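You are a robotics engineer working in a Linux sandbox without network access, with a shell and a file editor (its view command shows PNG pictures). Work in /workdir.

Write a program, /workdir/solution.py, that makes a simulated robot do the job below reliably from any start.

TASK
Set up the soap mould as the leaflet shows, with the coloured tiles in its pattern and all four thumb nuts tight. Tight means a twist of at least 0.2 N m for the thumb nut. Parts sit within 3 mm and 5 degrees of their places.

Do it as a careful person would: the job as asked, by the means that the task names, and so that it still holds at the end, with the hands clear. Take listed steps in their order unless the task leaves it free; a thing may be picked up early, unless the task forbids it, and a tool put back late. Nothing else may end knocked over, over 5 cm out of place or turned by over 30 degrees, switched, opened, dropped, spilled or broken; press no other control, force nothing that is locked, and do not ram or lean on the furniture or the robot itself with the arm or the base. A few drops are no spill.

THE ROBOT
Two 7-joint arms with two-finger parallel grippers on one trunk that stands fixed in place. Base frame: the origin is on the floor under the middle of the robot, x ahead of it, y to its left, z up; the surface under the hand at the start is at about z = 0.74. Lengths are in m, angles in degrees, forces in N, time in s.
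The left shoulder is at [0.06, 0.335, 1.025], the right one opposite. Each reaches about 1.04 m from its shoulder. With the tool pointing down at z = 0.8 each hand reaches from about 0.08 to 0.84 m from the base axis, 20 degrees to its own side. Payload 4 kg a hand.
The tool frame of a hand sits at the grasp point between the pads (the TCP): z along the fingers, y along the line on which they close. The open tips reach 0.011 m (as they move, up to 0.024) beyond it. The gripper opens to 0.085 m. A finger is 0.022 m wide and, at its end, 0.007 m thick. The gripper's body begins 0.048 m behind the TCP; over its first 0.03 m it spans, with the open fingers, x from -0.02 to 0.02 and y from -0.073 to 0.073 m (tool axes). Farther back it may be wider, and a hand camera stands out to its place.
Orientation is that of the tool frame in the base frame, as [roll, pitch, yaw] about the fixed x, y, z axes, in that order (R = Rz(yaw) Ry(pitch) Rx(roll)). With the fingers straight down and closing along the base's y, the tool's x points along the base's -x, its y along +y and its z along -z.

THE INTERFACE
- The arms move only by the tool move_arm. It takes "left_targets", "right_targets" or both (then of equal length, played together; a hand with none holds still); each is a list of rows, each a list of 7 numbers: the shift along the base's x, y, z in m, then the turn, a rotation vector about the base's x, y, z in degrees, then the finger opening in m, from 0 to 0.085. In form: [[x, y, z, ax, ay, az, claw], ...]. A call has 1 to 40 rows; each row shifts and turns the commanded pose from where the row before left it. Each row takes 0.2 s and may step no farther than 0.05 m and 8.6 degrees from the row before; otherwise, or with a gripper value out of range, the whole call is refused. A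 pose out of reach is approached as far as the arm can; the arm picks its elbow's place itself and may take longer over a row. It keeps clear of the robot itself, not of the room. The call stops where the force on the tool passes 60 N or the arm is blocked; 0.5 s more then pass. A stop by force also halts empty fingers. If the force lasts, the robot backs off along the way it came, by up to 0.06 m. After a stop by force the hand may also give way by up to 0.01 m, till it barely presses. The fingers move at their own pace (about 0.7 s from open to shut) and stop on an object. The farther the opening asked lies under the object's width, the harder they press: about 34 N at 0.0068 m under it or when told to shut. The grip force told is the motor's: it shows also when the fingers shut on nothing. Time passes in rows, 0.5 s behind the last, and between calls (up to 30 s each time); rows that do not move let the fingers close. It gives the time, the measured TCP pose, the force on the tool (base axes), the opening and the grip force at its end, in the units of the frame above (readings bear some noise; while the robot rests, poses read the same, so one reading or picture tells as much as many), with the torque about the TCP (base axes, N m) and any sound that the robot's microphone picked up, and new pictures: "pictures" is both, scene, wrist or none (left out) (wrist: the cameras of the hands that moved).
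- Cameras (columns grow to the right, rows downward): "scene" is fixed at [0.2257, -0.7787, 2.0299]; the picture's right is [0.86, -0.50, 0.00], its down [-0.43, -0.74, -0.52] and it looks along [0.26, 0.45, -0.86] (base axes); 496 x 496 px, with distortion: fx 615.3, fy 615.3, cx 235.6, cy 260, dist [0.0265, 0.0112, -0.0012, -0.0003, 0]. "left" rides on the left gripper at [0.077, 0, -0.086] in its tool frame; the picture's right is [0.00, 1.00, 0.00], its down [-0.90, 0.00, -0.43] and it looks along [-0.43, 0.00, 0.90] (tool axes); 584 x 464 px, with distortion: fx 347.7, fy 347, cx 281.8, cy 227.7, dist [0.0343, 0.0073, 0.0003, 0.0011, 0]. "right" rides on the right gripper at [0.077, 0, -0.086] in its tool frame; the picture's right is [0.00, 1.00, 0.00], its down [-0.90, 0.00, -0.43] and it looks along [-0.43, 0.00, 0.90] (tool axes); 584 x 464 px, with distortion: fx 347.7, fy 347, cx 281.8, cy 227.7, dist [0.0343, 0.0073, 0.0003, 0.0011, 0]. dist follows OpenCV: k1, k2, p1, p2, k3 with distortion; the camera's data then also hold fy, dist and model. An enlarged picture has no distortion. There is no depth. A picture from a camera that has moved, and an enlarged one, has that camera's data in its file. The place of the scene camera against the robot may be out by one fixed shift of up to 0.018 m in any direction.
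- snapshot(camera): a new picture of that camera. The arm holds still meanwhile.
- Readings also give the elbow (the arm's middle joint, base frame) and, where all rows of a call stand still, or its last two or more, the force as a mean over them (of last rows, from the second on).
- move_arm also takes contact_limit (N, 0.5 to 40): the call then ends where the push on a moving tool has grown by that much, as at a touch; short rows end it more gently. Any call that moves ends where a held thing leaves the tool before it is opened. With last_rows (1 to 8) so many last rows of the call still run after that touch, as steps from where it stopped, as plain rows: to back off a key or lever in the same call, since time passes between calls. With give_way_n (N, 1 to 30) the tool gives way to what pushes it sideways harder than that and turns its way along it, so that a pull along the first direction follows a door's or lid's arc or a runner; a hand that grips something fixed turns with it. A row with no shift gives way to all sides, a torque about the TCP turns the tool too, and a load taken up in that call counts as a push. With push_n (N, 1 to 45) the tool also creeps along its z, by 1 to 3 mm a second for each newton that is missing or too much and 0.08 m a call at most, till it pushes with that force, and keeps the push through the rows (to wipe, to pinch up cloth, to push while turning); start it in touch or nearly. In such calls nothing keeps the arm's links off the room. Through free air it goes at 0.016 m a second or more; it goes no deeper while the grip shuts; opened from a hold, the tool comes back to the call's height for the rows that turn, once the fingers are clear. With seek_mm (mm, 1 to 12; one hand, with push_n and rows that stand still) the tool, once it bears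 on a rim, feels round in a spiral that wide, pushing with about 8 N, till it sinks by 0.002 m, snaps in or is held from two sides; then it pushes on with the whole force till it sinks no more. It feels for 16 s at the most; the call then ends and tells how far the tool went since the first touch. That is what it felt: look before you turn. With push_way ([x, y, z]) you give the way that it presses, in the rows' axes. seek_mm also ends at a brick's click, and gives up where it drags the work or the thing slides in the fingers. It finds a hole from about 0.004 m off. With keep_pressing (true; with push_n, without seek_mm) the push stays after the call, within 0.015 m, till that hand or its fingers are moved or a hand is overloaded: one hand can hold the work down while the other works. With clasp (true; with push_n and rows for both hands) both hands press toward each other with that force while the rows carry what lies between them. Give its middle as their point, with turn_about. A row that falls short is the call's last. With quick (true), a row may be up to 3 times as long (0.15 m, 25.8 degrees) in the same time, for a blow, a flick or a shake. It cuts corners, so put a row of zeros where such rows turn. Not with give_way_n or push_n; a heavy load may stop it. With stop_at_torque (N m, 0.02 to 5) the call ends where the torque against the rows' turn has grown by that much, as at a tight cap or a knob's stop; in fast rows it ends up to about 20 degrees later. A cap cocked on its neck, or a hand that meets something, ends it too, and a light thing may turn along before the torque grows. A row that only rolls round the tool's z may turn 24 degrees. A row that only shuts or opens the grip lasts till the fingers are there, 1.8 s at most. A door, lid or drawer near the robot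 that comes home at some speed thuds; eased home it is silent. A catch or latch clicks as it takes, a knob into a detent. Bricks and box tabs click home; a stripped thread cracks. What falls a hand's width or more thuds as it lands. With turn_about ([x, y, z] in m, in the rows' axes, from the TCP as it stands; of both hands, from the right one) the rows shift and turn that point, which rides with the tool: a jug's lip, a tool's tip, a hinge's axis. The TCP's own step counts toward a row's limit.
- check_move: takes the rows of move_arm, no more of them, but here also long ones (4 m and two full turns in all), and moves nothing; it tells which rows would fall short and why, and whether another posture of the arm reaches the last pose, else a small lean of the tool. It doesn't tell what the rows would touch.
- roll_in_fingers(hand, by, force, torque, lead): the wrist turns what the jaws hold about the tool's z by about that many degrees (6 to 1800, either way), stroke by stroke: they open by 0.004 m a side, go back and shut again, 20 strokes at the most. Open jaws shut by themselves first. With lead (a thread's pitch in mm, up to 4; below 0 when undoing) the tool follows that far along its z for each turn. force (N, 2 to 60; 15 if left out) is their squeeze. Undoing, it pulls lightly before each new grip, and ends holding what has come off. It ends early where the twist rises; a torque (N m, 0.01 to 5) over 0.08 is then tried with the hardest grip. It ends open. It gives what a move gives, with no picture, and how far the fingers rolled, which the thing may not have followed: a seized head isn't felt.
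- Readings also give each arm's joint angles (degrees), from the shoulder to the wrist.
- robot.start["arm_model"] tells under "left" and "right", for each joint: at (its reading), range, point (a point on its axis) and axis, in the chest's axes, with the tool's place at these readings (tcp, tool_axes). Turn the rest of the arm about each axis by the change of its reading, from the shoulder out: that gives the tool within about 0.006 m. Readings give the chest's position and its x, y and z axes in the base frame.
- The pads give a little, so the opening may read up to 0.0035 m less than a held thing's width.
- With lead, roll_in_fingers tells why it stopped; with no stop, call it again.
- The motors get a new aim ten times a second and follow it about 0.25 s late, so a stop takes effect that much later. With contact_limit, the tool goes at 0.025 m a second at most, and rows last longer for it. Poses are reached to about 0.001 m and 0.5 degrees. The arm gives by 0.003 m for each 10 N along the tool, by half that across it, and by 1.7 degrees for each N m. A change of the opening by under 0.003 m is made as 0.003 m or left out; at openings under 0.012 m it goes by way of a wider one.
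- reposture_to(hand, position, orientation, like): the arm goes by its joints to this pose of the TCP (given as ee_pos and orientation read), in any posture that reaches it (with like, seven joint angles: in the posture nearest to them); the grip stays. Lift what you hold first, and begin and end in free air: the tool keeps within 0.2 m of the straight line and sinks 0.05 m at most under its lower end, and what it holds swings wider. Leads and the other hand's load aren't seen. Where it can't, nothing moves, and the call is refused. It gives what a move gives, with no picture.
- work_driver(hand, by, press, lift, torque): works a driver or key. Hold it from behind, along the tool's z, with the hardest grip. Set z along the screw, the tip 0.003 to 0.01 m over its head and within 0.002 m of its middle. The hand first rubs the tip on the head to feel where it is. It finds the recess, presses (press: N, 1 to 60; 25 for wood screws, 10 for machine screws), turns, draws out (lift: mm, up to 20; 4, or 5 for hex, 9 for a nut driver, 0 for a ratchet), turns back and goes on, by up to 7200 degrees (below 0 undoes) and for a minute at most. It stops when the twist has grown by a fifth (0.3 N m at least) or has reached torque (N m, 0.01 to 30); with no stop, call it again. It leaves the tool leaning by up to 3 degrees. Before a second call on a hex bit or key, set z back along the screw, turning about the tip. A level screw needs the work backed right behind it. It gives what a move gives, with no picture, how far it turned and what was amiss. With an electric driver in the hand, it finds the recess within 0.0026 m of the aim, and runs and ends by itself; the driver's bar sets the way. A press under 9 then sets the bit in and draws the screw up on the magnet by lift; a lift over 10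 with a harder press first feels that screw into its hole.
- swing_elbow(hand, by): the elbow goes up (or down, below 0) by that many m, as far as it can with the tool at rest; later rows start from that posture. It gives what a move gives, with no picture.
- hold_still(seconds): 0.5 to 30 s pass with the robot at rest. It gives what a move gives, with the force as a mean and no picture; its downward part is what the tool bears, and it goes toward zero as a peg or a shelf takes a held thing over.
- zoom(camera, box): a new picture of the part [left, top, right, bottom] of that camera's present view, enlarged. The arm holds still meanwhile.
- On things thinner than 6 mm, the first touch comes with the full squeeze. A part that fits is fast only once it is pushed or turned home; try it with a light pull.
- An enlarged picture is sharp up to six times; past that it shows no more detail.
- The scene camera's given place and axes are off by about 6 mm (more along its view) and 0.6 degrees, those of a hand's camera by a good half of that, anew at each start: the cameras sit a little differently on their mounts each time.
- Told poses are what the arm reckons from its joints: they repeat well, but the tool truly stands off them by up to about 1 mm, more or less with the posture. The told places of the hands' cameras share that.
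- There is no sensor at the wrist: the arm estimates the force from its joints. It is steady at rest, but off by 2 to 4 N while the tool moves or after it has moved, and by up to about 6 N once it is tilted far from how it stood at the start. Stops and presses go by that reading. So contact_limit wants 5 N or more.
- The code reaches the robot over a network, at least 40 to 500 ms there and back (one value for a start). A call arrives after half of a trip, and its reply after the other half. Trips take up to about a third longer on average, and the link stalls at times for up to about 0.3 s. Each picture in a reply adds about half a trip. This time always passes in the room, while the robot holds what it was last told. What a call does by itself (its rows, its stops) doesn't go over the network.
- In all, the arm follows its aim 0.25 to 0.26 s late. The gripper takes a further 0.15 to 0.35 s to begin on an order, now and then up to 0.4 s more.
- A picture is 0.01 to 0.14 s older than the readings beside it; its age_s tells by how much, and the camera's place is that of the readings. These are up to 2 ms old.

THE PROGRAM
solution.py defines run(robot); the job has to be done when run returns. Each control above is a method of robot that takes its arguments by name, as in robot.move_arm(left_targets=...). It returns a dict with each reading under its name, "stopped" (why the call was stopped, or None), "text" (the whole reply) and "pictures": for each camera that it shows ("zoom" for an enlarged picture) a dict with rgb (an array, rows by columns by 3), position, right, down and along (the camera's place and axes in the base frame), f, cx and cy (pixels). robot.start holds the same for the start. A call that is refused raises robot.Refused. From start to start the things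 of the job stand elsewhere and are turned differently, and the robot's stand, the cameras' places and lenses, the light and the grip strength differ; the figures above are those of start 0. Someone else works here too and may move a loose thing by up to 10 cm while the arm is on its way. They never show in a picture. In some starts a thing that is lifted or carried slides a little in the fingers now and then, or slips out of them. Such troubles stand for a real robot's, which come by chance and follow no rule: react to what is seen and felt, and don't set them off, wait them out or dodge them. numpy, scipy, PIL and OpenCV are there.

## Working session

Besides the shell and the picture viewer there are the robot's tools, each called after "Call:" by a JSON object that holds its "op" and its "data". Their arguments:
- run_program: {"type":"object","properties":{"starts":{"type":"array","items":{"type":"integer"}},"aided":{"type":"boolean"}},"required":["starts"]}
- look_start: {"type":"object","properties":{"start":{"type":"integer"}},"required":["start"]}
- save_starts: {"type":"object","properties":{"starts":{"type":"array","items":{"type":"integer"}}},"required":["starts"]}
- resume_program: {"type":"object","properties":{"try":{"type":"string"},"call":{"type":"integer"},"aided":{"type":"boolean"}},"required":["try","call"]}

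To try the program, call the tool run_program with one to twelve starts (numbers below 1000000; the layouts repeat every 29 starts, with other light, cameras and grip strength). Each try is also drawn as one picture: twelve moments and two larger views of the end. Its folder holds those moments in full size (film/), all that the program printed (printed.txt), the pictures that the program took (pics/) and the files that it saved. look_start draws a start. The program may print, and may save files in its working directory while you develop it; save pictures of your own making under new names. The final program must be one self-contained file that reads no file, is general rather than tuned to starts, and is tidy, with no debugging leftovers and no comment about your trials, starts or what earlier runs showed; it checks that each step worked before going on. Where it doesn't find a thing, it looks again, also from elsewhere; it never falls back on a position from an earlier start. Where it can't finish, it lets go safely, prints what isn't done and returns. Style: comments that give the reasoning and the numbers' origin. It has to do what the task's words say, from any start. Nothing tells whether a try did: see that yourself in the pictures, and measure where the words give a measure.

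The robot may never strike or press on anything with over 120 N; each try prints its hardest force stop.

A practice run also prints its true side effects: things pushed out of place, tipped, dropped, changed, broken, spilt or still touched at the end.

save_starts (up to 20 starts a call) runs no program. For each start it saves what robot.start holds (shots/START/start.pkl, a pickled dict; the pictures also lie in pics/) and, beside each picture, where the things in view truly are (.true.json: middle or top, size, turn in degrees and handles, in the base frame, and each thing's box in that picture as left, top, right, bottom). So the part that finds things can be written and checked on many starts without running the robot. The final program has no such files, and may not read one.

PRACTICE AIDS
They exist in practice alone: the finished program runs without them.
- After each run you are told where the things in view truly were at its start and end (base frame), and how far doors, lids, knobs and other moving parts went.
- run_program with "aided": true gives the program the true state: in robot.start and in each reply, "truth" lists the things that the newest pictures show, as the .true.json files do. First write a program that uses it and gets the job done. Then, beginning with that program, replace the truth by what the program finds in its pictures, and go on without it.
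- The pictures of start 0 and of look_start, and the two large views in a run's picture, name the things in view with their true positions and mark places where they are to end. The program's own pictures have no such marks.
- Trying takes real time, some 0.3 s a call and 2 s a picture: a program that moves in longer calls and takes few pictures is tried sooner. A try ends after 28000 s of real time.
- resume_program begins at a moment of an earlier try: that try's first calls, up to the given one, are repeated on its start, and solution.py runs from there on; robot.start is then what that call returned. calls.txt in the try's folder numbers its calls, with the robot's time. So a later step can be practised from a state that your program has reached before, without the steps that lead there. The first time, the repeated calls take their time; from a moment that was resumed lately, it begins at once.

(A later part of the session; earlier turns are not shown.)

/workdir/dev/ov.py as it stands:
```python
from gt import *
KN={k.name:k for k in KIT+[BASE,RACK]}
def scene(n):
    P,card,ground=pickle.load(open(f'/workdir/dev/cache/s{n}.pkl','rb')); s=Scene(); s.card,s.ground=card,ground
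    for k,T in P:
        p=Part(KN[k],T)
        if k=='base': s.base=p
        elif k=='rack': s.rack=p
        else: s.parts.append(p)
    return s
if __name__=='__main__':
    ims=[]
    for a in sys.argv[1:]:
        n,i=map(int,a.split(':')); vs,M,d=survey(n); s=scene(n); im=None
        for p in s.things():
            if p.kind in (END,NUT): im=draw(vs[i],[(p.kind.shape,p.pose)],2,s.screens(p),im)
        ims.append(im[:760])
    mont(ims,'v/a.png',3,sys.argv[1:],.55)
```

```bash
cd /workdir; cat src/40_scene.py src/50_plan.py
```

```text
# ------------------------------------------------------------------- scene

# The part of the table that the arms can work on, in cells of 1 cm.
CELLS = np.stack([*np.meshgrid(np.arange(0.2, 1.0, 0.01), np.arange(-0.8, 0.8, 0.01), indexing="ij"),
                  np.full((80, 160), TABLE)], -1)
ON_FACE = turn("x", 90)


def table_tone(views):
    """The table's tone in a camera: the commonest one in the middle of the work area."""
    spots = CELLS[28:64, 20:140].reshape(-1, 3)
    tones = np.concatenate([sample(v.own_tone, v.pixels(spots[v.sees(spots)])) for v in views])
    tone = np.median(tones, 0)
    for _ in range(3):
        apart = np.abs(tones - tone)[:, :2].max(1)
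        tone = np.median(tones[apart <= max(0.05, apart.min())], 0)
    return tone


def sliding(T, mm, degrees, else_=0):
    """The doubt of a pose that may have slid and turned on the table; else_ is that of height and tilt."""
    upright = np.arange(3) == np.abs(T[2, :3]).argmax()
    return spread(np.where(upright, else_, mm), np.where(upright, degrees, else_))


def levelled(kind, T):
    """A pose set level on the table or the rack if it nearly lies so, and whether it does not."""
    k = np.abs(T[2, :3]).argmax()
    spin = np.cross(T[:3, k] * np.sign(T[2, k]), UP)
    centre, half = kind.hull
    middle = (T @ centre)[:3, 3]
    for floor in (TABLE, TABLE + RACK.size[2]):
        if norm(spin) < np.radians(2.5) and abs(middle[2] - half[k] - floor) < 3 * MM:
            rot = Rotation.from_rotvec(spin).as_matrix() @ T[:3, :3]
            return frame((*middle[:2], floor + half[k]), rot) @ inv(centre), False
    return T, True


class Scene:
    """What is known of the things on the table, and how they are found in views."""

    def __init__(self):
        self.parts, self.base, self.rack, self.card = [], None, None, []
        self.ground = np.zeros(CELLS.shape[:2])       # distance to the table's rim or a strange thing

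    def things(self, *but):
        return [p for p in (self.base, self.rack, *self.parts) if p is not None and p not in but]

    def obstacles(self, point, *but, within=0.36):
        near = [p for p in self.things(*but) if norm(p.middle - point) < within]
        return moved(np.eye(4), self.card, 8 * MM) + [b for p in near for b in p.bulk]

    def screens(self, *but):
        """The boxes that may hide an edge."""
        return [b for p in self.things(*but) for b in moved(np.eye(4), p.solids, -0.15 * MM)]

    def mould(self):
        return BASE.shape.joined([(p.kind.shape, p.seat) for p in self.parts if p.seat is not None])

    def set_base(self, T):
        self.base.pose = T
        for p in self.parts:
            if p.seat is not None:
                p.pose = T @ p.seat

    def map_ground(self, views):
        spots = CELLS.reshape(-1, 3)
        known = np.zeros(len(spots), bool)
        for p in self.things():
            known |= (np.abs(put(inv(p.pose @ p.kind.hull[0]), spots)) < p.kind.hull[1] + 0.025).all(1)
        bare = np.zeros(len(spots), bool)
        for view in views:
            bare |= view.sees(spots) & (sample(tinted(view.tone, None), view.pixels(spots)) < 0)
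        bare, known = bare.reshape(CELLS.shape[:2]), known.reshape(CELLS.shape[:2])
        # The table's front rim runs across the robot: its rows are the ones that are mostly bare.
        table = ndimage.binary_closing(bare | known, iterations=2)
        table[:np.argmax((bare | known)[:, 30:130].mean(1) > 0.7)] = False
        labels, _ = ndimage.label(table)
        table = ndimage.binary_fill_holes(labels == np.bincount(labels[table]).argmax())
        self.ground = ndimage.distance_transform_edt(table) * 0.01

    def inland(self, points):
        """How far points lie inside the free part of the table."""
        at = (np.asarray(points)[..., :2] - CELLS[0, 0, :2]) / 0.01
        return ndimage.map_coordinates(self.ground, np.moveaxis(at, -1, 0), order=1)

    def masks(self, kind, views, *but):
        """Each view with where it shows the kind's colour; 0 where a known thing is in the way."""
        known = self.things(*but)
        alike = {"brass": ("brass", "yellow", "wood")}.get(kind.tint, (kind.tint,))
        tall = [b for p in known if p.kind not in (BASE, RACK) for b in p.bulk]
        same = [b for p in known if p.kind.tint in alike for b in moved(np.eye(4), p.bulk, 2 * MM)]
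        masks = []
        for view in views:
            mask = tinted(view.tone, kind.tint)
            if kind.tint in ("wood", "brass") and self.rack is not None:
                # The rack's hue lies close to that of shaded wood, which then counts for less.
                mask[view.covered(self.rack.solids) & (view.tone[..., 2] < -0.2) & (mask > 0)] *= 0.3
            mask[view.covered(tall) & (mask < 0) | view.covered(same + self.card)] = 0
            masks.append((view, mask))
        return masks

    def sharpen(self, kind, views, T, *but, flips=(np.eye(4),), doubt=4, count=2):
        """Fit a thing to the edges in the views nearest to it; returns pose and share.

        What lies level on the table or the rack is held so; all else is free to tilt."""
        middle = put(T, kind.hull[0][:3, 3])
        views = sorted((v for v in views if v.sees(middle[None], margin=5)[0]),
                       key=lambda v: norm(v.eye - middle))[:count] or views
        fits = []
        for flip in flips:
            start, free = levelled(kind, T @ flip)
            for _ in range(1 + free):
                doubts = sliding(start, doubt, 4, 4 * (free or count > 2))
                pose, share, edges = fit(views, kind.shape, start, doubts, self.screens(*but))
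                start, free = levelled(kind, pose)
            # A way round that shows few edges must not win just because these few all match.
            fits.append((edges * (share - 0.5), start, share))
        note("    flips", kind.name, [round(f[2], 2) for f in fits])  #dev
        return max(fits, key=lambda f: f[0])[1:]

    def find(self, kind, views, *but, near=None, fallen=False):
        """The pose of a thing of a kind that is not known yet, or None."""
        def allowed(points):
            inside = ((points > CELLS[0, 0]) & (points < CELLS[-1, -1]))[:, :2].all(1)
            return inside if near is None else inside & (np.hypot(*(points - near)[:, :2].T) < 0.3)

        # The ways to lie (rotation, lift, tilt): boards may rest on the rack, a fallen part on anything.
        rests = {END: [(np.eye(3), 0.008, 7), (ON_FACE, 0.018, 12)], SHORT: [(np.eye(3), 0.008, 0)],
                 LONG: [(np.eye(3), 0.008, 0)]}.get(kind, [(np.eye(3), 0, 0)])
        flips = [flip for flip in kind.flips if fallen or flip[2, 2] > 0]
        if fallen:
            rests = [(rest, *play) for rest in (np.eye(3), ON_FACE) for play in ((0, 0), (0.06, 30))]
        masks = self.masks(kind, views, *but)
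        found = [(good - lift, T) for rest, lift, tilt in rests
                 for T, good, _ in propose(masks, kind.outline, rest, allowed, lift, tilt)]
        # No two things take up the same room.
        known = [b for p in self.things(self.rack, *but) for b in p.solids]
        found = sorted((f for f in found if clearance(moved(f[1], kind.shape.boxes), known) > -5 * MM),
                       key=lambda f: -f[0])
        fits = [(good, *self.sharpen(kind, views, T, *but, flips=flips))
                for good, T in found[:3] if good > max(0.4, found[0][0] - 0.12)]
        good, T, share = max(fits, key=lambda f: f[0] + f[2], default=(0, None, 0))
        note("  found", kind.name, good, share, T is None or T[:3, 3])  #dev
        return T if good + share > 1.3 else None

    def take_stock(self, views):
        """Look for all that is still missing in the views; returns the kinds that are left."""
        if self.base is None:
            T = self.find(BASE, views)
            self.base = None if T is None else Part(BASE, T)
        if self.rack is None and (T := self.find(RACK, views)) is not None:
            # The rack's plate looks the same both ways round; the dividers in its slots do not.
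            ways = [[(kind, *self.sharpen(kind, views, R @ slot, doubt=3)) for kind, slot in SLOTS]
                    for R in (T, T @ RACK.spun("z", 180))]
            k = np.argmax([sum(share for *_, share in way) for way in ways])
            note("  rack", [[round(w[2], 2) for w in way] for way in ways])  #dev
            self.rack = Part(RACK, T @ RACK.spun("z", 180 * k))
            self.parts += [Part(kind, pose) for kind, pose, share in ways[k] if share > 0.65]
        for kind in self.missing():
            if kind in self.missing() and (T := self.find(kind, views)) is not None:
                self.parts.append(Part(kind, T))
        return self.missing() + [BASE] * (self.base is None) + [RACK] * (self.rack is None)

    def missing(self):
        left = list(KIT)
        for part in self.parts:
            if part.kind in left:
                left.remove(part.kind)
        return left


# ---------------------------------------------------------------- planning

CRUISE = TABLE + 0.095      # hand and load travel above this: studs reach 0.065, and a load may sag
PLAY = 7 * MM               # between each open finger and the part that it goes for
LEANS = (0, 12, -12, 24, -24, 36, -36, 48, -48, 60, -60)    # a leaning tool reaches farther
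MEETING = np.array([0.46, 0.0, 0.98])       # free air in front of the robot, where the hands meet


class Grip:
    """A way to hold a part. up (to the hand) and across (the closing line) are in its frame.

    lean: about the closing line; roll: about the part's length, so that the pads tip
    the part as they close. tool is the hand's pose once they have, take the one before."""

    def __init__(self, kind, up, across, offset, lean, roll=0):
        height = np.abs(up) @ kind.size
        depth = min(22 * MM, max(height - 2.5 * MM, 0.8 * height))
        round_ = kind is NUT and abs(across[2]) < 0.5
        self.width = kind.width if round_ else np.abs(across) @ kind.size
        # From the top, across the thickness or the boss: the hold in which a part is fitted.
        self.proper = up[2] > 0.5 and (round_ or abs(across[1]) > 0.5)
        if self.proper:
            self.width, depth = kind.width, kind.depth
        rot = turn(across, lean) @ np.c_[np.cross(up, across), across, -up]
        tips = kind.hull[0][:3, 3] + (offset, 0, 0) + up * (height / 2 - depth)
        pivot = frame(tips + up * depth / 2)
        # A leaning pad reaches down with a corner, so its middle stays higher and goes on farther.
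        slant = np.radians(lean)
        tips += (up * 10 * abs(np.sin(slant)) + np.cross(up, across) * 8 * np.sin(2 * slant)) * MM
        self.tool = frame(tips - rot[:, 2] * tip_depth(self.width), rot)
        self.take = pivot @ frame(rot=turn("x", roll)) @ inv(pivot) @ self.tool
        self.opening = self.width + 2 * PLAY + depth * abs(np.sin(np.radians(roll)))
        self.load = moved(inv(self.tool), [kind.hull])
        self.up, self.lean, self.roll = up, abs(lean), abs(roll)
        self.cost = self.lean + 400 * abs(offset) + 30 * (up[2] > 0.5 and not self.proper) + 4 * self.roll


def grips(kind, up=UP):
    """All ways to take a part of which the side nearest to up (own frame) lies on top."""
    k = np.abs(up).argmax()
    up = np.eye(3)[k] * np.sign(up[k])
    lines = [s * e for e in np.eye(3) for s in (1, -1) if e @ up == 0 and e @ kind.size < 0.06]
    if kind is NUT and k == 2:
        lines = [turn("z", angle)[0] for angle in range(0, 360, 30)]
    ways = list(itertools.product(lines, kind.offsets, LEANS))
    if kind.size[0] > 0.1 and k == 1:
        # A board that lies close along something else may still be free at an end.
        ways += itertools.product(lines, (kind.size[0] / 2 - 0.012) * np.array([1, -1]), LEANS)
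    if kind.size[0] > 0.1 and k == 2:
        ways += itertools.product(lines, kind.offsets, (0, 24, -24), (15, -15, 30, -30))
    return sorted((Grip(kind, up, *way) for way in ways), key=lambda grip: grip.cost)


def raised(tool, load=()):
    """A tool pose lifted as far as it takes to clear all parts."""
    return shifted(tool, UP * max(0.0, CRUISE - lowest(moved(tool, [*hand_boxes(0.03), *load]))))


class Planner(Scene):
    """Chooses arms, grips and places; it moves nothing."""

    def __init__(self, arms):
        super().__init__()
        self.arms = arms

    def other(self, arm):
        return self.arms[arm is self.arms[0]]

    def room(self, tool, opening, *but):
        """Clearance of a hand from the table and from all things but the named ones."""
        hand = moved(tool, hand_boxes(opening))
        return min(clearance(hand, self.obstacles(tool[:3, 3], *but)), lowest(hand) - TABLE + 3 * MM)

    def effort(self, arm, tool, opening, load, *but):
        """How awkward a pose is for a hand that comes to it from above; infinite if it cannot."""
        over = raised(tool, load)
        if not (arm.reaches(tool) and arm.reaches(over)):
            return np.inf
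        room = self.room(tool, opening, *but)
        if room < 1.5 * MM or clearance(moved(over, hand_boxes(opening)), self.card) < 10 * MM:
            return np.inf
        return abs(arm.wound(tool)) / 30 - min(room, 8 * MM) / MM + 10 * arm.stretch(tool)

    def taking(self, arm, part, grip, pose=None):
        tool = (part.pose if pose is None else pose) @ grip.take
        return self.effort(arm, tool, grip.opening, grip.load, part)

    def fitting(self, arm, part, grip, slot):
        """The effort to fit a part with a grip, and the seat for it."""
        # A nut is turned in the hold in which it is set on, so the tool has to stand upright.
        if not grip.proper or grip.roll or grip.lean > (0 if slot.kind is NUT else 36):
            return np.inf, None
        return min(((self.effort(arm, self.base.pose @ seat @ grip.tool, grip.width + 10 * MM, grip.load, part), seat)
                    for seat in slot.seats), key=lambda way: way[0])

    def fitting_grips(self, part, slot):
        """The ways (cost, arm, grip) in which a part can be set into a slot."""
        ways = [(grip.cost + self.fitting(arm, part, grip, slot)[0], arm, grip)
                for grip in grips(part.kind) for arm in self.arms]
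        return sorted((way for way in ways if way[0] < np.inf), key=lambda way: way[0])

    def best_pick(self, part, ways, pose=None):
        """The best of some ways (cost, arm, grip) once the taking is counted in, or None."""
        best = (np.inf,)
        for cost, arm, grip in ways:
            # No taking has an effort below -8.
            if cost - 8 < best[0]:
                best = min(best, (cost + self.taking(arm, part, grip, pose), arm, grip), key=lambda way: way[0])
        return best if best[0] < np.inf else None

    def meeting(self, kind, giver, grip):
        """Where a part that is held the wrong way up passes to the other hand: (pose, grip) or None."""
        taker = self.other(giver)
        hold = moved(grip.tool, hand_boxes(grip.width + 8 * MM))
        for second in grips(kind):
            if not second.proper or second.lean or second.roll or clearance(
                    hold, moved(second.tool, hand_boxes(second.opening))) < 1.5 * MM:
                continue
            # The hands come from their own sides, both leaning alike.
            a, b = grip.tool[:3, 2], second.tool[:3, 2]
            sideways = unit(b - a) * giver.side
            for down in [unit(a + b)] if a @ b > -0.9 else [turn(a, k) @ grip.tool[:3, 0] for k in range(0, 360, 45)]:
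                pose = frame(MEETING, np.array([np.cross(down, sideways), sideways, -down])) @ inv(kind.hull[0])
                if all(arm.reaches(pose @ g.tool) and abs(arm.wound(pose @ g.tool)) < 110
                       for arm, g in ((giver, grip), (taker, second))):
                    return pose, second
        return None

    def passing_grips(self, part):
        """The ways (cost, arm, grip) to take a part that is not upright and hand it over."""
        return [(grip.cost, arm, grip) for grip in grips(part.kind, part.pose[2, :3]) for arm in self.arms
                if grip.lean <= 24 and not grip.roll and self.meeting(part.kind, arm, grip)]

    def spot(self, arm, part, grip, ways, keep_free=()):
        """A free place where a hand can set a part down, so that one of the ways takes it again.

        With no ways, or none that works, any free place is given. The part keeps its top side."""
        level = turn("x", np.degrees(np.arctan2(*grip.up[1:]))) if grip.up[0] == 0 else turn("y", -90 * grip.up[0])
        centre, half = part.kind.hull
        taken = [*keep_free, *(b for p in self.things(part) for b in moved(p.pose, [p.kind.hull]))]
        spots = CELLS[::2, ::2].reshape(-1, 3)
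        free = np.min([self.inland(spots), *(np.hypot(*np.maximum(np.abs(put(inv(T), spots)) - size, 0)[:, :2].T)
                                             for T, size in taken)], 0)
        spots = spots[free > 0.04]
        # Best are places in front of the robot, near the hand's own side, with room round them.
        spots = spots[np.argsort(np.hypot(*(spots[:, :2] - (0.48, 0.12 * arm.side)).T)
                                 - 2 * np.minimum(free[free > 0.04], 0.07))]
        fallback = None
        for point, yaw in itertools.product(spots[:300], range(0, 360, 30)):
            pose = frame(point + UP * (np.abs(grip.up) @ half), turn("z", yaw) @ level) @ inv(centre)
            hull = moved(pose, [part.kind.hull])
            if (arm.stretch(pose @ grip.tool) < REACH
                    and self.inland(put(hull[0][0], CORNERS * half)).min() > 0.03
                    and clearance(hull, taken) > 0.015
                    and self.effort(arm, pose @ grip.tool, grip.opening, grip.load, part) < np.inf):
                if not ways or self.best_pick(part, ways, pose):
                    return pose, True
                fallback = pose if fallback is None else fallback
        return fallback, False

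    def shortfall(self, base):
        """By how much an upright hand that turns a nut lacks reach or room, at the worst stud."""
        lacks = []
        for x, y in STUDS:
            tools = [frame(put(base, np.array([x, y, 105]) * MM), leaning(twist)) for twist in range(0, 360, 45)]
            lacks.append(min(arm.stretch(tools[0]) for arm in self.arms) - (REACH - 0.012))
            if max(lacks) < 0:
                low = [b for tool in tools for b in moved(shifted(tool, -0.02 * UP), hand_boxes(0.04)[-1:])]
                lacks.append(0.02 - clearance(low, self.card))
        return max(lacks)

    def stud_holds(self, shift):
        """A stud and a tool pose for each hand, by which they can slide the base together; or None."""
        holds = [[], []]
        for k, (x, y), twist in itertools.product((0, 1), STUDS, range(0, 360, 45)):
            # The studs stand 10 mm proud of the sides.
            tool = frame(put(self.base.pose, np.array([x, y, STUD_TOP - 8.5]) * MM) + UP * tip_depth(STUD), leaning(twist))
            cost = sum(self.effort(self.arms[k], shifted(tool, d), STUD + 2 * PLAY, (), *self.things()) for d in (0, shift))
            if cost < np.inf:
                holds[k].append((cost, tool))
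        for (_, left), (_, right) in sorted(itertools.product(*holds), key=lambda pair: pair[0][0] + pair[1][0]):
            if left[1, 3] > right[1, 3] + 0.06 and clearance(*(moved(T, hand_boxes(0.03)) for T in (left, right))) > 0.025:
                return left, right
        return None

    def best_slide(self):
        """How to slide the base within reach: (shift, tool poses, swept boxes, parts in the way) or None."""
        base, best = self.base.pose, (np.inf, None)
        fixed = [*self.card, *self.rack.solids[:1]]
        least = min(5 * MM, clearance(moved(base, [BASE.hull]), fixed) - MM)
        loose = [p for p in self.parts if p.seat is None]
        shifts = [np.array([x, y, 0]) / 100 for x in range(-22, 3, 2) for y in range(-20, 21, 2)]
        for shift in sorted(shifts, key=norm):
            if norm(shift) > best[0]:
                break
            if self.shortfall(shifted(base, shift)) > 0:
                continue
            swept = [b for k in np.linspace(0.1, 1, 10) for b in moved(shifted(base, k * shift), [BASE.hull])]
            if clearance(swept, fixed) < least or self.inland(put(swept[-1][0], CORNERS * BASE.hull[1])).min() < 0.015:
                continue
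            in_way = [p for p in loose if clearance(swept, moved(p.pose, [p.kind.hull])) < 5 * MM]
            # Clearing a part away is as much bother as 0.1 m more of sliding.
            cost = norm(shift) + 0.1 * len(in_way)
            if cost < best[0] and (tools := self.stud_holds(shift)):
                best = cost, (shift, tools, swept, in_way)
        return best[1]

    def lookouts(self, arm, point, distance):
        """Poses from which an arm's camera sees a point from a distance."""
        outward = unit((point - arm.shoulder)[:2])
        poses = [raised(arm.facing(point, leaning(twist, outward * lean), distance, -5))
                 for lean in (0, -15, 15, -30, 30, 45) for twist in range(0, 360, 30)]
        return [T for T in poses if arm.reaches(T) and self.room(T, WIDE_OPEN) > 0.015]

    def viewpoints(self, point, distance, count):
        """An arm, and poses from which its camera sees a point from well apart."""
        arm = self.arms[int(point[1] < 0)]
        poses = self.lookouts(arm, point, distance)
        chosen = sorted(poses, key=lambda T: norm((T @ LENS)[:2, 3] - point[:2]))[:1]
        while 0 < len(chosen) < count:
            # Apart counts up to 0.6 of the distance: beyond that a steeper view is better.
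            chosen.append(max(poses, key=lambda T: 0.2 * (T @ LENS)[2, 3] + min(
                0.6 * distance, *(norm((T @ LENS - C @ LENS)[:3, 3]) for C in chosen))))
        return arm, sorted(chosen, key=lambda T: abs(arm.wound(T) - np.copysign(180, arm.wound_now)))
```

```bash
cd /workdir; cat dev/st.py dev/lg dev/pv.py dev/harness.py dev/mk; cat dev/dry.py; dev/lg 021_58 255 345 170 | grep -v settle | head -110
```

```text
import lib
from lib import *
class _Rb:
    def __init__(s,d): s.start=pickle.load(open(d+'/start.pkl','rb'))
def rdir(r): return glob.glob(f'/workdir/runs/{r.replace("_","_start")}*')[0]
def state(r,n):
    d=rdir(r); f=max(f for f in glob.glob(d+'/state*.pkl') if int(f[-8:-4])<=n); link=Link(_Rb(d))
    class U(pickle.Unpickler):
        def persistent_load(s,p):
            if p[0]=='l': return link
            if p[0]=='c': return getattr(lib,p[1])
            return [k for k in (BASE,RACK,SIDE,END,SHORT,LONG,NUT,*TILES.values()) if k.name==p[1]][0]
    return U(open(f,'rb')).load()
def pic(r,n,job):
    f=f'{rdir(r)}/p{n:04d}.pkl'; h=pickle.load(open(f,'rb'))['hand']; a=job.arms[h=='right']
    v=load(f,a.mount); v.table=a.table; return v
def save(ims,cols=2,names=None,scale=1): mont(ims,'/workdir/dev/v/a.png',cols,names or ['']*len(ims),scale)
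#!/bin/sh
# lg run_start from to
awk -v a=$2 -v b=$3 '/^[0-9]/{n=$1} n>=a&&n<=b' /workdir/runs/$(echo $1 | sed s/_/_start/)/calls.log | grep -v '# settle' | sed -e "s/ {'left_mean.*//; s/ {'taken.*//; s/ {'stopped.*//; s/_targets//; s/move_arm //; s/ T\[[^]]*\]//; s/; the commanded.*//; s/'//g; s/ q7=[-0-9.]*//" | cut -c1-${4:-170}
# pv.py run:n1,n2 run:a-b ... : montage of saved pictures
from lib import *
ims=[];names=[]
for arg in sys.argv[1:]:
    r,a=arg.split(':'); d=glob.glob(f'/workdir/runs/{r.replace("_","_start")}*')[0]
    fs=sorted(glob.glob(d+'/p*.pkl'))
    if '-' in a: lo,hi=map(int,a.split('-')); fs=[f for f in fs if lo<=int(f[-8:-4])<=hi]
    else: fs=[f for f in fs if str(int(f[-8:-4])) in a.split(',')]
    ims+=[cv2.imdecode(pickle.load(open(f,'rb'))['png'],1) for f in fs]; names+=[r+':'+f[-8:-4] for f in fs]
mont(ims,'/workdir/dev/v/a.png',3 if len(ims)<7 else 4,names,scale=1 if len(ims)<4 else .75)


# ---- dev harness
import pickle as _pickle, time as _time
class _Spy:
    def __init__(s,robot):
        s._r=robot; s.start=robot.start; s.Refused=robot.Refused; s.n=0; s.f=open('calls.log','w'); s.last=dict(robot.start); s.tag=''
        _pickle.dump(dict(robot.start),open('start.pkl','wb'))
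    def __getattr__(s,name):
        def f(**k):
            r=getattr(s._r,name)(**k); s.n+=1; s.last.update(r)
            h='left' if ('left_targets' in k or k.get('hand')=='left' or k.get('camera')=='left') else 'right'
            o={a:(b if not a.endswith('targets') else len(b)) for a,b in k.items()}
            L=s.last
            s.f.write(f"{s.n} t={L['time_s']} {name} {o} -> {L[h+'_ee_pos']} {L[h+'_orientation']} F{L[h+'_contact_force']} T{L[h+'_ft_torque']} w{L[h+'_grip_width']} g{L[h+'_grip_force']} q7={L[h+'_joint angles'][6]} {r.get('stopped') or ''}")
            ex={a:b for a,b in r.items() if a not in s.start and a not in('truth',) and 'allow a turn' not in a}
            s.f.write(f" {ex if ex else ''}\n"); s.f.flush()
            for c,p in r.get('pictures',{}).items():
                p=dict(p); p['hand']=h; p['r']={a:b for a,b in L.items() if a not in('pictures','text','arm_model')}
                p['png']=cv2.imencode('.png',p.pop('rgb'))[1]
                _pickle.dump(p,open(f'p{s.n:04d}.pkl','wb'))
            return r
        return f
def S(d): return np.round(np.asarray(d)*[1e3,1e3,1e3,57.3,57.3,57.3],2)
_run=run
_spy=None
def note(*a):
    _spy.f.write('   # '+' '.join(str(np.round(x,2 if np.abs(x).max()>1.2 or np.size(x)==3 else 4).tolist() if isinstance(x,(np.ndarray,np.floating,float)) else x) for x in a)+'\n'); _spy.f.flush()
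def run(robot):
    global _spy
    _spy=_Spy(robot); t=_time.time()
    try: _run(_spy)
    finally: note('real time',_time.time()-t)
class _P(_pickle.Pickler):
    def persistent_id(s,o):
        if isinstance(o,Kind): return ('k',o.name)
        if isinstance(o,Link): return ('l',)
        if isinstance(o,type) and globals().get(o.__name__) is o and o.__name__ in ('Scene','Planner','Arm','Part','View','Grip','Shape','Job','Slot','Hands'): return ('c',o.__name__)
def checkpoint(b):
    with open(f'state{_spy.n:04d}.pkl','wb') as f: _P(f).dump(b)
    note('checkpoint',_spy.n)
def restore(robot,path):
    link=Link(robot)
    class U(_pickle.Unpickler):
        def persistent_load(s,p):
            if p[0]=='l': return link
            if p[0]=='c': return globals()[p[1]]
            return [k for k in (BASE,RACK,SIDE,END,SHORT,LONG,NUT,*TILES.values()) if k.name==p[1]][0]
    return U(open(path,'rb')).load()
#!/bin/sh
cd /workdir; cat src/[0-8]*.py "$@" dev/harness.py > solution.py; python -m py_compile solution.py && rm -rf __pycache__
import lib
from ov import *
import time
class Rb:
    start=pickle.load(open('/workdir/shots/0/start.pkl','rb'))
def fake_pose(a): return a.aim
class Dry(Job):
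    def travel(s,arm,goal,claw=None,alone=True):
        if alone and not np.allclose(s.other(arm).aim,s.other(arm).home): s.travel(s.other(arm),s.other(arm).home,alone=False)
        r=s.route(arm,goal); P=arm.path(r); bad=sum(not arm.reaches(T,.3) for T in P); hard=sum(not arm.reaches(T,0) for T in P)
        c=clearance(arm.swept(r),s.card)
        if bad or c<.006: s.log.append(f'<{bad}/{hard}/{len(P)},{c*1e3:.0f}>')
        s.rows+=len(P); arm.aim=goal
    def pick(s,arm,part,grip):
        s.travel(arm,raised(part.pose@grip.take)); arm.aim=part.pose@grip.take
        s.log.append(f'{part.kind.name[:2]}{arm.hand[0].upper()}{grip.lean or ""}{"" if grip.proper else "*"}{"r"*bool(grip.roll)}'); arm.part,arm.way,arm.held=part,grip,inv(grip.tool)
    def set_down(s,arm,pose):
        s.log[-1]+=f'>({pose[0,3]:.2f},{pose[1,3]:.2f})'; s.travel(arm,raised(pose@inv(arm.held),arm.load)); arm.part.pose=pose; arm.part.state='known'; arm.part=None
    def hand_over(s,giver):
        t=s.other(giver); pose,grip=s.meeting(giver.part.kind,giver,giver.way); s.log[-1]+='~'
        s.travel(giver,pose@inv(giver.held)); s.travel(t,pose@grip.tool,alone=False)
        t.part,t.way,t.held=giver.part,grip,inv(grip.tool); giver.part=None; return t
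    def insert(s,arm,seat): s.travel(arm,raised(s.base.pose@seat@inv(arm.held),arm.load)); arm.part=None
    def let_go(s,*a): pass
    def sits(s,*a): return True
    def look_from(s,arm,T): s.travel(arm,T); return arm.look()
    def tighten(s,slot): slot.done=True
    def inspect(s,p):
        v=s.circle(p.middle,.26); p.state='known'
        if len(v)<3: s.log.append('NOVIEW')
    def find_again(s,p): raise Trouble('missing')
    def slide_base(s):
        pull=s.best_slide()
        if pull is None: raise Trouble('noslide')
        shift,tools,swept,in_way=pull
        if in_way: return s.relay(in_way[0],(),swept)
        s.log.append(f'SLIDE{shift[0]*100:.0f},{shift[1]*100:.0f}'); s.set_base(shifted(s.base.pose,shift))
class V: pass
def _look(a): v=V(); v.eye=(a.aim@LENS)[:3,3]; return v
Arm.look=_look
Arm.wound_now=property(lambda a:a.wound(a.aim))
def make(n):
    j=Dry(Rb); sc=scene(n); j.__dict__.update(sc.__dict__); j.log=[]; j.rows=0
    for a in j.arms: a.aim=a.home
    j.slots=slots([dict(y='yellow',b='blue',g='green',p='pink')[c] for c in 'ybgppgby']); return j
def play(j):
    for slot in j.slots:
        try:
            for _ in range(8):
                j.advance(slot)
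                if slot.done: break
            else: j.log.append('LOOP')
        except Trouble as t: j.log.append(f'!!{t}')
if __name__=='__main__':
    for n in map(int,sys.argv[1:]):
        j=make(n); t=time.time(); play(j); print(n,f'{time.time()-t:.0f}s',j.rows,*j.log,flush=True)
255 t=488.9 snapshot {camera: left} -> [0.6777, -0.0324, 0.8608] [179.8, -11.9, -103.4] F[-1.6, -0.7, -0.2] w0.0199 g0.0 
256 t=491.4 {left: 8} -> [0.601, -0.0055, 0.9113] [-150.1, -0.8, -120.0] F[-2.3, -0.6, 2.2] w0.085 g0.1 
257 t=491.4 snapshot {camera: left} -> [0.601, -0.0055, 0.9113] [-150.1, -0.8, -120.0] F[-2.3, -0.6, 2.2] w0.085 g0.1 
   # base [-0.1, 0.1, 0.2, 0.0, 0.0, 0.01] 0.9331 2961
   # seated end board [0.14, 0.46, -0.89, -0.29, 0.0, -0.18] 1.0 138
   # checkpoint 257
258 t=495.4 {left: 13} -> [0.7229, 0.3837, 0.9179] [-167.5, 8.6, -119.3] F[-0.8, -0.5, 0.3] w0.085 g0.1 
259 t=495.4 snapshot {camera: left} -> [0.7229, 0.3837, 0.9179] [-167.5, 8.6, -119.3] F[-0.8, -0.5, 0.3] w0.085 g0.1 
260 t=499.7 {left: 18} -> [0.7442, 0.3966, 0.9245] [-178.7, -14.8, 0.0] F[-0.6, -1.1, 0.8] w0.085 g0.1 
261 t=499.7 snapshot {camera: left} -> [0.7442, 0.3966, 0.9245] [-178.7, -14.8, 0.0] F[-0.6, -1.1, 0.8] w0.085 g0.1 
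262 t=503.9 {left: 17} -> [0.7225, 0.4086, 0.9183] [166.2, 6.2, 119.2] F[-1.5, -0.4, 0.0] w0.085 g0.1 
263 t=505.7 swing_elbow {hand: left, by: 0.3} -> [0.7228, 0.4087, 0.9188] [166.2, 6.2, 119.1] F[-0.7, -0.4, 0.2] w0.085 g0.0  {left hand out of reach, approached as far a
   # elbow [-0.4, 44.2, 13.7, 66.8, -12.8, 55.2, -104.9] [-6.49, 43.93, 0.0, 66.62, -0.36, 54.35, -113.19]
264 t=505.7 snapshot {camera: left} -> [0.7228, 0.4087, 0.9188] [166.2, 6.2, 119.1] F[-0.7, -0.4, 0.2] w0.085 g0.0 
   #     flips end board [0.96]
   # inspect end board [-2.14, -2.12, -8.0, -0.0, -0.0, -0.08] 0.9642 [0.0, -0.0, 1.0, 0.74]
   #     flips end board [0.97]
   # inspect end board [-0.02, -0.02, -0.0, 0.0, 0.0, 0.0] 0.9669 [0.0, -0.0, 1.0, 0.74]
   # ===== pick end board left 12 True 0.01
265 t=512.0 {left: 25} -> [0.7718, 0.4007, 0.8601] [-179.9, -11.8, -45.3] F[-3.3, -2.1, 1.4] w0.0242 g0.0 
266 t=513.2 swing_elbow {hand: left, by: 0.3} -> [0.7718, 0.4006, 0.8605] [-179.9, -11.8, -45.3] F[-2.0, -1.3, 1.3] w0.0242 g0.1  {left hand out of reach, approached as f
   # elbow [-15.9, 62.8, -20.6, 39.9, 9.4, 71.6, 50.2] [-9.39, 61.1, 0.0, 40.79, -10.08, 71.41, 57.34]
267 t=513.2 snapshot {camera: left} -> [0.7718, 0.4006, 0.8605] [-179.9, -11.8, -45.3] F[-2.0, -1.3, 1.3] w0.0242 g0.1 
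   # sight [0.33, 0.07, 0.0, -0.0, 0.0, -0.03] [0.99]
268 t=514.1 {left: 1} -> [0.7734, 0.4022, 0.8218] [180.0, -12.3, -45.2] F[-1.4, -0.1, 3.1] w0.0242 g0.1  
269 t=516.2 {left: 1, contact_limit: 10} -> [0.7711, 0.4014, 0.7798] [179.8, -12.1, -45.2] F[-2.8, 0.2, 0.9] w0.0242 g0.1  
   # TROUBLE the fingers met something on the way to the end board
270 t=517.2 {left: 2} -> [0.7703, 0.4003, 0.862] [179.8, -12.1, -45.2] F[-2.5, -2.0, 1.5] w0.0242 g0.0  
271 t=520.4 {left: 13} -> [0.6762, 0.3456, 0.9932] [-167.7, 8.4, -119.3] F[0.0, 0.7, 0.1] w0.085 g0.1 
272 t=522.2 swing_elbow {hand: left, by: 0.3} -> [0.676, 0.3449, 0.9928] [-167.6, 8.5, -119.3] F[-1.1, 0.2, 0.1] w0.085 g0.1  {left hand out of reach, approached as far a
   # elbow [-4.8, 34.0, -6.7, 71.4, 5.8, 60.0, 117.7] [-0.38, 33.65, 0.0, 71.75, 1.27, 59.65, 120.11]
273 t=522.2 snapshot {camera: left} -> [0.676, 0.3449, 0.9928] [-167.6, 8.5, -119.3] F[-1.1, 0.2, 0.1] w0.085 g0.1 
274 t=526.6 {left: 18} -> [0.7584, 0.3937, 1.0154] [-178.3, -14.8, -0.2] F[-3.3, -0.5, 1.5] w0.085 g0.0 
275 t=526.6 snapshot {camera: left} -> [0.7584, 0.3937, 1.0154] [-178.3, -14.8, -0.2] F[-3.3, -0.5, 1.5] w0.085 g0.0 
276 t=531.0 {left: 18} -> [0.6762, 0.4427, 0.9944] [166.0, 6.1, 119.4] F[-2.9, -0.5, 0.3] w0.085 g0.1 
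277 t=532.4 swing_elbow {hand: left, by: 0.3} -> [0.6763, 0.4428, 0.9947] [166.0, 6.1, 119.4] F[-1.3, -1.3, 1.3] w0.085 g0.1  {left hand out of reach, approached as far a
   # elbow [3.6, 36.2, 27.8, 70.1, -21.3, 63.0, -95.4] [-10.47, 34.75, 0.0, 69.5, -1.25, 60.55, -109.21]
278 t=532.4 snapshot {camera: left} -> [0.6763, 0.4428, 0.9947] [166.0, 6.1, 119.4] F[-1.3, -1.3, 1.3] w0.085 g0.1 
   #     flips end board [0.98]
   #   found end board 0.8934 0.9753 [0.77, 0.4, 0.74]
279 t=534.7 {left: 5} -> [0.7252, 0.4088, 0.9104] [166.6, 6.4, 119.5] F[-1.2, -0.7, 0.3] w0.085 g0.1 
280 t=536.0 swing_elbow {hand: left, by: 0.3} -> [0.725, 0.409, 0.9107] [166.5, 6.4, 119.5] F[-0.5, -0.7, 0.5] w0.085 g0.0  {left hand out of reach, approached as far as 
   # elbow [0.4, 45.2, 15.6, 66.6, -14.9, 55.1, -103.9] [-6.6, 44.8, 0.0, 66.42, -0.64, 53.88, -113.35]
281 t=536.0 snapshot {camera: left} -> [0.725, 0.409, 0.9107] [166.5, 6.4, 119.5] F[-0.5, -0.7, 0.5] w0.085 g0.0 
282 t=540.4 {left: 18} -> [0.7461, 0.3957, 0.9152] [-178.4, -15.1, -0.6] F[-2.8, -1.5, 1.8] w0.085 g0.1 
283 t=540.4 snapshot {camera: left} -> [0.7461, 0.3957, 0.9152] [-178.4, -15.1, -0.6] F[-2.8, -1.5, 1.8] w0.085 g0.1 
284 t=544.5 {left: 17} -> [0.7247, 0.3845, 0.9109] [-167.8, 8.7, -119.0] F[-2.0, 0.0, 2.9] w0.085 g0.2 
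285 t=546.4 swing_elbow {hand: left, by: 0.3} -> [0.7251, 0.3843, 0.9112] [-167.8, 8.7, -119.0] F[-1.5, -0.4, 1.6] w0.085 g0.1  {left hand out of reach, approached as far
   # elbow [-8.9, 44.9, -8.8, 66.8, 8.4, 53.9, 119.3] [-4.01, 44.45, 0.0, 67.03, 0.63, 53.59, 123.64]
286 t=546.4 snapshot {camera: left} -> [0.7251, 0.3843, 0.9112] [-167.8, 8.7, -119.0] F[-1.5, -0.4, 1.6] w0.085 g0.1 
   #     flips end board [0.96]
   # inspect end board [-0.58, 0.09, 0.0, -0.0, -0.0, -0.02] 0.9587 [0.0, -0.0, 1.0, 0.74]
   #     flips end board [0.96]
   # inspect end board [-0.01, 0.0, 0.0, -0.0, -0.0, 0.0] 0.9559 [0.0, -0.0, 1.0, 0.74]
   # ===== pick end board left 12 True 0.01
287 t=550.1 {left: 13} -> [0.7723, 0.4014, 0.86] [180.0, -11.8, -45.3] F[-1.8, -0.8, 2.8] w0.0238 g0.0 
288 t=550.1 snapshot {camera: left} -> [0.7723, 0.4014, 0.86] [180.0, -11.8, -45.3] F[-1.8, -0.8, 2.8] w0.0238 g0.0 
   # sight [0.46, -0.06, 0.0, -0.0, 0.0, -0.04] [0.99]
289 t=551.1 {left: 1} -> [0.7733, 0.4011, 0.8231] [-179.7, -12.3, -45.5] F[-0.9, -0.5, 4.9] w0.0238 g0.0  
290 t=553.3 {left: 1, contact_limit: 10} -> [0.7699, 0.4019, 0.7796] [180.0, -12.1, -45.3] F[-1.2, 1.0, 1.6] w0.0238 g0.1  
   # TROUBLE the fingers met something on the way to the end board
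291 t=554.5 {left: 2} -> [0.77, 0.4017, 0.8598] [180.0, -12.1, -45.3] F[-1.9, -0.1, -0.1] w0.0238 g0.1  
292 t=557.7 {left: 13} -> [0.6766, 0.3452, 0.9923] [-167.9, 8.5, -119.2] F[-1.6, -0.2, 0.5] w0.085 g0.1 
293 t=557.7 snapshot {camera: left} -> [0.6766, 0.3452, 0.9923] [-167.9, 8.5, -119.2] F[-1.6, -0.2, 0.5] w0.085 g0.1 
294 t=562.0 {left: 18} -> [0.7576, 0.3939, 1.0147] [-178.6, -14.7, -0.3] F[-2.3, -0.3, 2.1] w0.085 g0.2 
295 t=562.0 snapshot {camera: left} -> [0.7576, 0.3939, 1.0147] [-178.6, -14.7, -0.3] F[-2.3, -0.3, 2.1] w0.085 g0.2 
296 t=566.4 {left: 18} -> [0.6762, 0.4427, 0.9941] [166.2, 6.1, 119.5] F[-1.1, 0.4, 1.5] w0.085 g0.2 
297 t=568.0 swing_elbow {hand: left, by: 0.3} -> [0.6764, 0.4427, 0.9943] [166.4, 6.1, 119.4] F[-1.4, 0.6, 3.0] w0.085 g0.1  {left hand out of reach, approached as far as
   # elbow [0.1, 35.8, 21.2, 69.3, -16.6, 62.7, -98.6] [-10.54, 35.03, 0.0, 68.97, -1.42, 61.17, -109.07]
298 t=568.0 snapshot {camera: left} -> [0.6764, 0.4427, 0.9943] [166.4, 6.1, 119.4] F[-1.4, 0.6, 3.0] w0.085 g0.1 
   #     flips end board [0.98]
   #   found end board 0.8259 0.9794 [0.77, 0.4, 0.74]
299 t=570.2 {left: 5} -> [0.7252, 0.4081, 0.9099] [166.4, 6.1, 119.4] F[-2.1, 1.6, -0.9] w0.085 g0.0 
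300 t=570.2 snapshot {camera: left} -> [0.7252, 0.4081, 0.9099] [166.4, 6.1, 119.4] F[-2.1, 1.6, -0.9] w0.085 g0.0 
301 t=574.6 {left: 18} -> [0.7461, 0.3966, 0.9164] [-178.2, -14.6, -0.5] F[-1.8, -0.8, 0.3] w0.085 g0.1 
302 t=574.6 snapshot {camera: left} -> [0.7461, 0.3966, 0.9164] [-178.2, -14.6, -0.5] F[-1.8, -0.8, 0.3] w0.085 g0.1 
303 t=578.9 {left: 18} -> [0.7251, 0.384, 0.9104] [-167.8, 8.4, -118.9] F[-1.3, -2.4, 0.1] w0.085 g0.0 
304 t=580.4 swing_elbow {hand: left, by: 0.3} -> [0.7253, 0.3839, 0.9107] [-167.8, 8.4, -118.9] F[-2.3, -2.2, -0.2] w0.085 g0.0  {left hand out of reach, approached as fa
   # elbow [-14.2, 46.4, -19.8, 66.0, 18.3, 55.4, 113.2] [-4.09, 44.6, 0.0, 66.77, 0.33, 53.86, 123.72]
305 t=580.4 snapshot {camera: left} -> [0.7253, 0.3839, 0.9107] [-167.8, 8.4, -118.9] F[-2.3, -2.2, -0.2] w0.085 g0.0 
   #     flips end board [0.97]
   # inspect end board [-0.16, 0.18, 0.0, -0.0, -0.0, -0.08] 0.9696 [0.0, -0.0, 1.0, 0.74]
   #     flips end board [0.97]
   # inspect end board [0.01, 0.0, 0.0, 0.0, 0.0, 0.0] 0.9696 [0.0, -0.0, 1.0, 0.74]
   # ===== pick end board left 12 True 0.01
306 t=584.1 {left: 13} -> [0.7723, 0.4014, 0.8598] [179.8, -11.9, -45.6] F[-1.2, 0.0, 1.7] w0.0242 g0.1 
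307 t=584.1 snapshot {camera: left} -> [0.7723, 0.4014, 0.8598] [179.8, -11.9, -45.6] F[-1.2, 0.0, 1.7] w0.0242 g0.1 
   # sight [0.51, -0.33, 0.0, -0.0, -0.0, 0.09] [0.97]
308 t=585.1 {left: 1} -> [0.7726, 0.4028, 0.8226] [-179.8, -12.3, -45.2] F[-2.9, -1.0, 3.2] w0.0242 g0.0  
309 t=587.2 {left: 1, contact_limit: 10} -> [0.7708, 0.4007, 0.7795] [-180.0, -12.0, -45.2] F[-1.6, -1.2, 1.6] w0.0242 g0.1  
   # TROUBLE the fingers met something on the way to the end board
310 t=588.3 {left: 2} -> [0.7704, 0.4006, 0.8615] [-180.0, -12.0, -45.2] F[-0.9, -1.2, 0.6] w0.0242 g0.1  
311 t=591.5 {left: 13} -> [0.676, 0.3454, 0.9929] [-167.4, 8.5, -119.1] F[-1.9, -1.1, 1.0] w0.0846 g0.1 
312 t=591.5 snapshot {camera: left} -> [0.676, 0.3454, 0.9929] [-167.4, 8.5, -119.1] F[-1.9, -1.1, 1.0] w0.0846 g0.1 
313 t=595.8 {left: 18} -> [0.7582, 0.3947, 1.0149] [-178.8, -14.9, -0.1] F[-2.1, -1.0, 2.5] w0.0846 g0.0 
314 t=595.8 snapshot {camera: left} -> [0.7582, 0.3947, 1.0149] [-178.8, -14.9, -0.1] F[-2.1, -1.0, 2.5] w0.0846 g0.0 
315 t=600.2 {left: 18} -> [0.6762, 0.4425, 0.995] [166.3, 6.1, 119.3] F[-1.4, -0.6, -0.5] w0.0846 g0.2 
316 t=601.4 swing_elbow {hand: left, by: 0.3} -> [0.6763, 0.4427, 0.9952] [166.3, 6.1, 119.3] F[-1.6, -1.6, -1.5] w0.0846 g0.1  {left hand out of reach, approached as far
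   # elbow [-0.7, 35.5, 19.6, 69.4, -15.5, 62.4, -99.2] [-10.53, 34.92, 0.0, 69.02, -1.41, 61.14, -108.98]
317 t=601.4 snapshot {camera: left} -> [0.6763, 0.4427, 0.9952] [166.3, 6.1, 119.3] F[-1.6, -1.6, -1.5] w0.0846 g0.1 
   #     flips end board [0.98]
   #   found end board 0.8471 0.9835 [0.77, 0.4, 0.74]
318 t=603.7 {left: 5} -> [0.7255, 0.408, 0.9098] [166.3, 6.1, 119.3] F[-1.4, -1.8, 2.7] w0.0846 g0.0 
319 t=603.7 snapshot {camera: left} -> [0.7255, 0.408, 0.9098] [166.3, 6.1, 119.3] F[-1.4, -1.8, 2.7] w0.0846 g0.0 
320 t=608.0 {left: 18} -> [0.7458, 0.3979, 0.9168] [-178.6, -14.7, -0.2] F[-2.2, -1.0, 0.6] w0.0846 g0.0 
321 t=608.0 snapshot {camera: left} -> [0.7458, 0.3979, 0.9168] [-178.6, -14.7, -0.2] F[-2.2, -1.0, 0.6] w0.0846 g0.0 
322 t=612.4 {left: 18} -> [0.7252, 0.3846, 0.9096] [-167.6, 8.7, -119.0] F[-0.4, -2.7, 0.5] w0.0846 g0.0 
323 t=613.8 swing_elbow {hand: left, by: 0.3} -> [0.7251, 0.3834, 0.9102] [-167.6, 8.7, -119.0] F[-1.4, -1.4, 0.2] w0.0846 g0.1  {left hand out of reach, approached as fa
   # elbow [-13.6, 46.0, -18.8, 66.8, 17.7, 54.5, 113.5] [-3.98, 44.39, 0.0, 67.39, 0.5, 53.12, 123.68]
324 t=613.8 snapshot {camera: left} -> [0.7251, 0.3834, 0.9102] [-167.6, 8.7, -119.0] F[-1.4, -1.4, 0.2] w0.0846 g0.1 
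```

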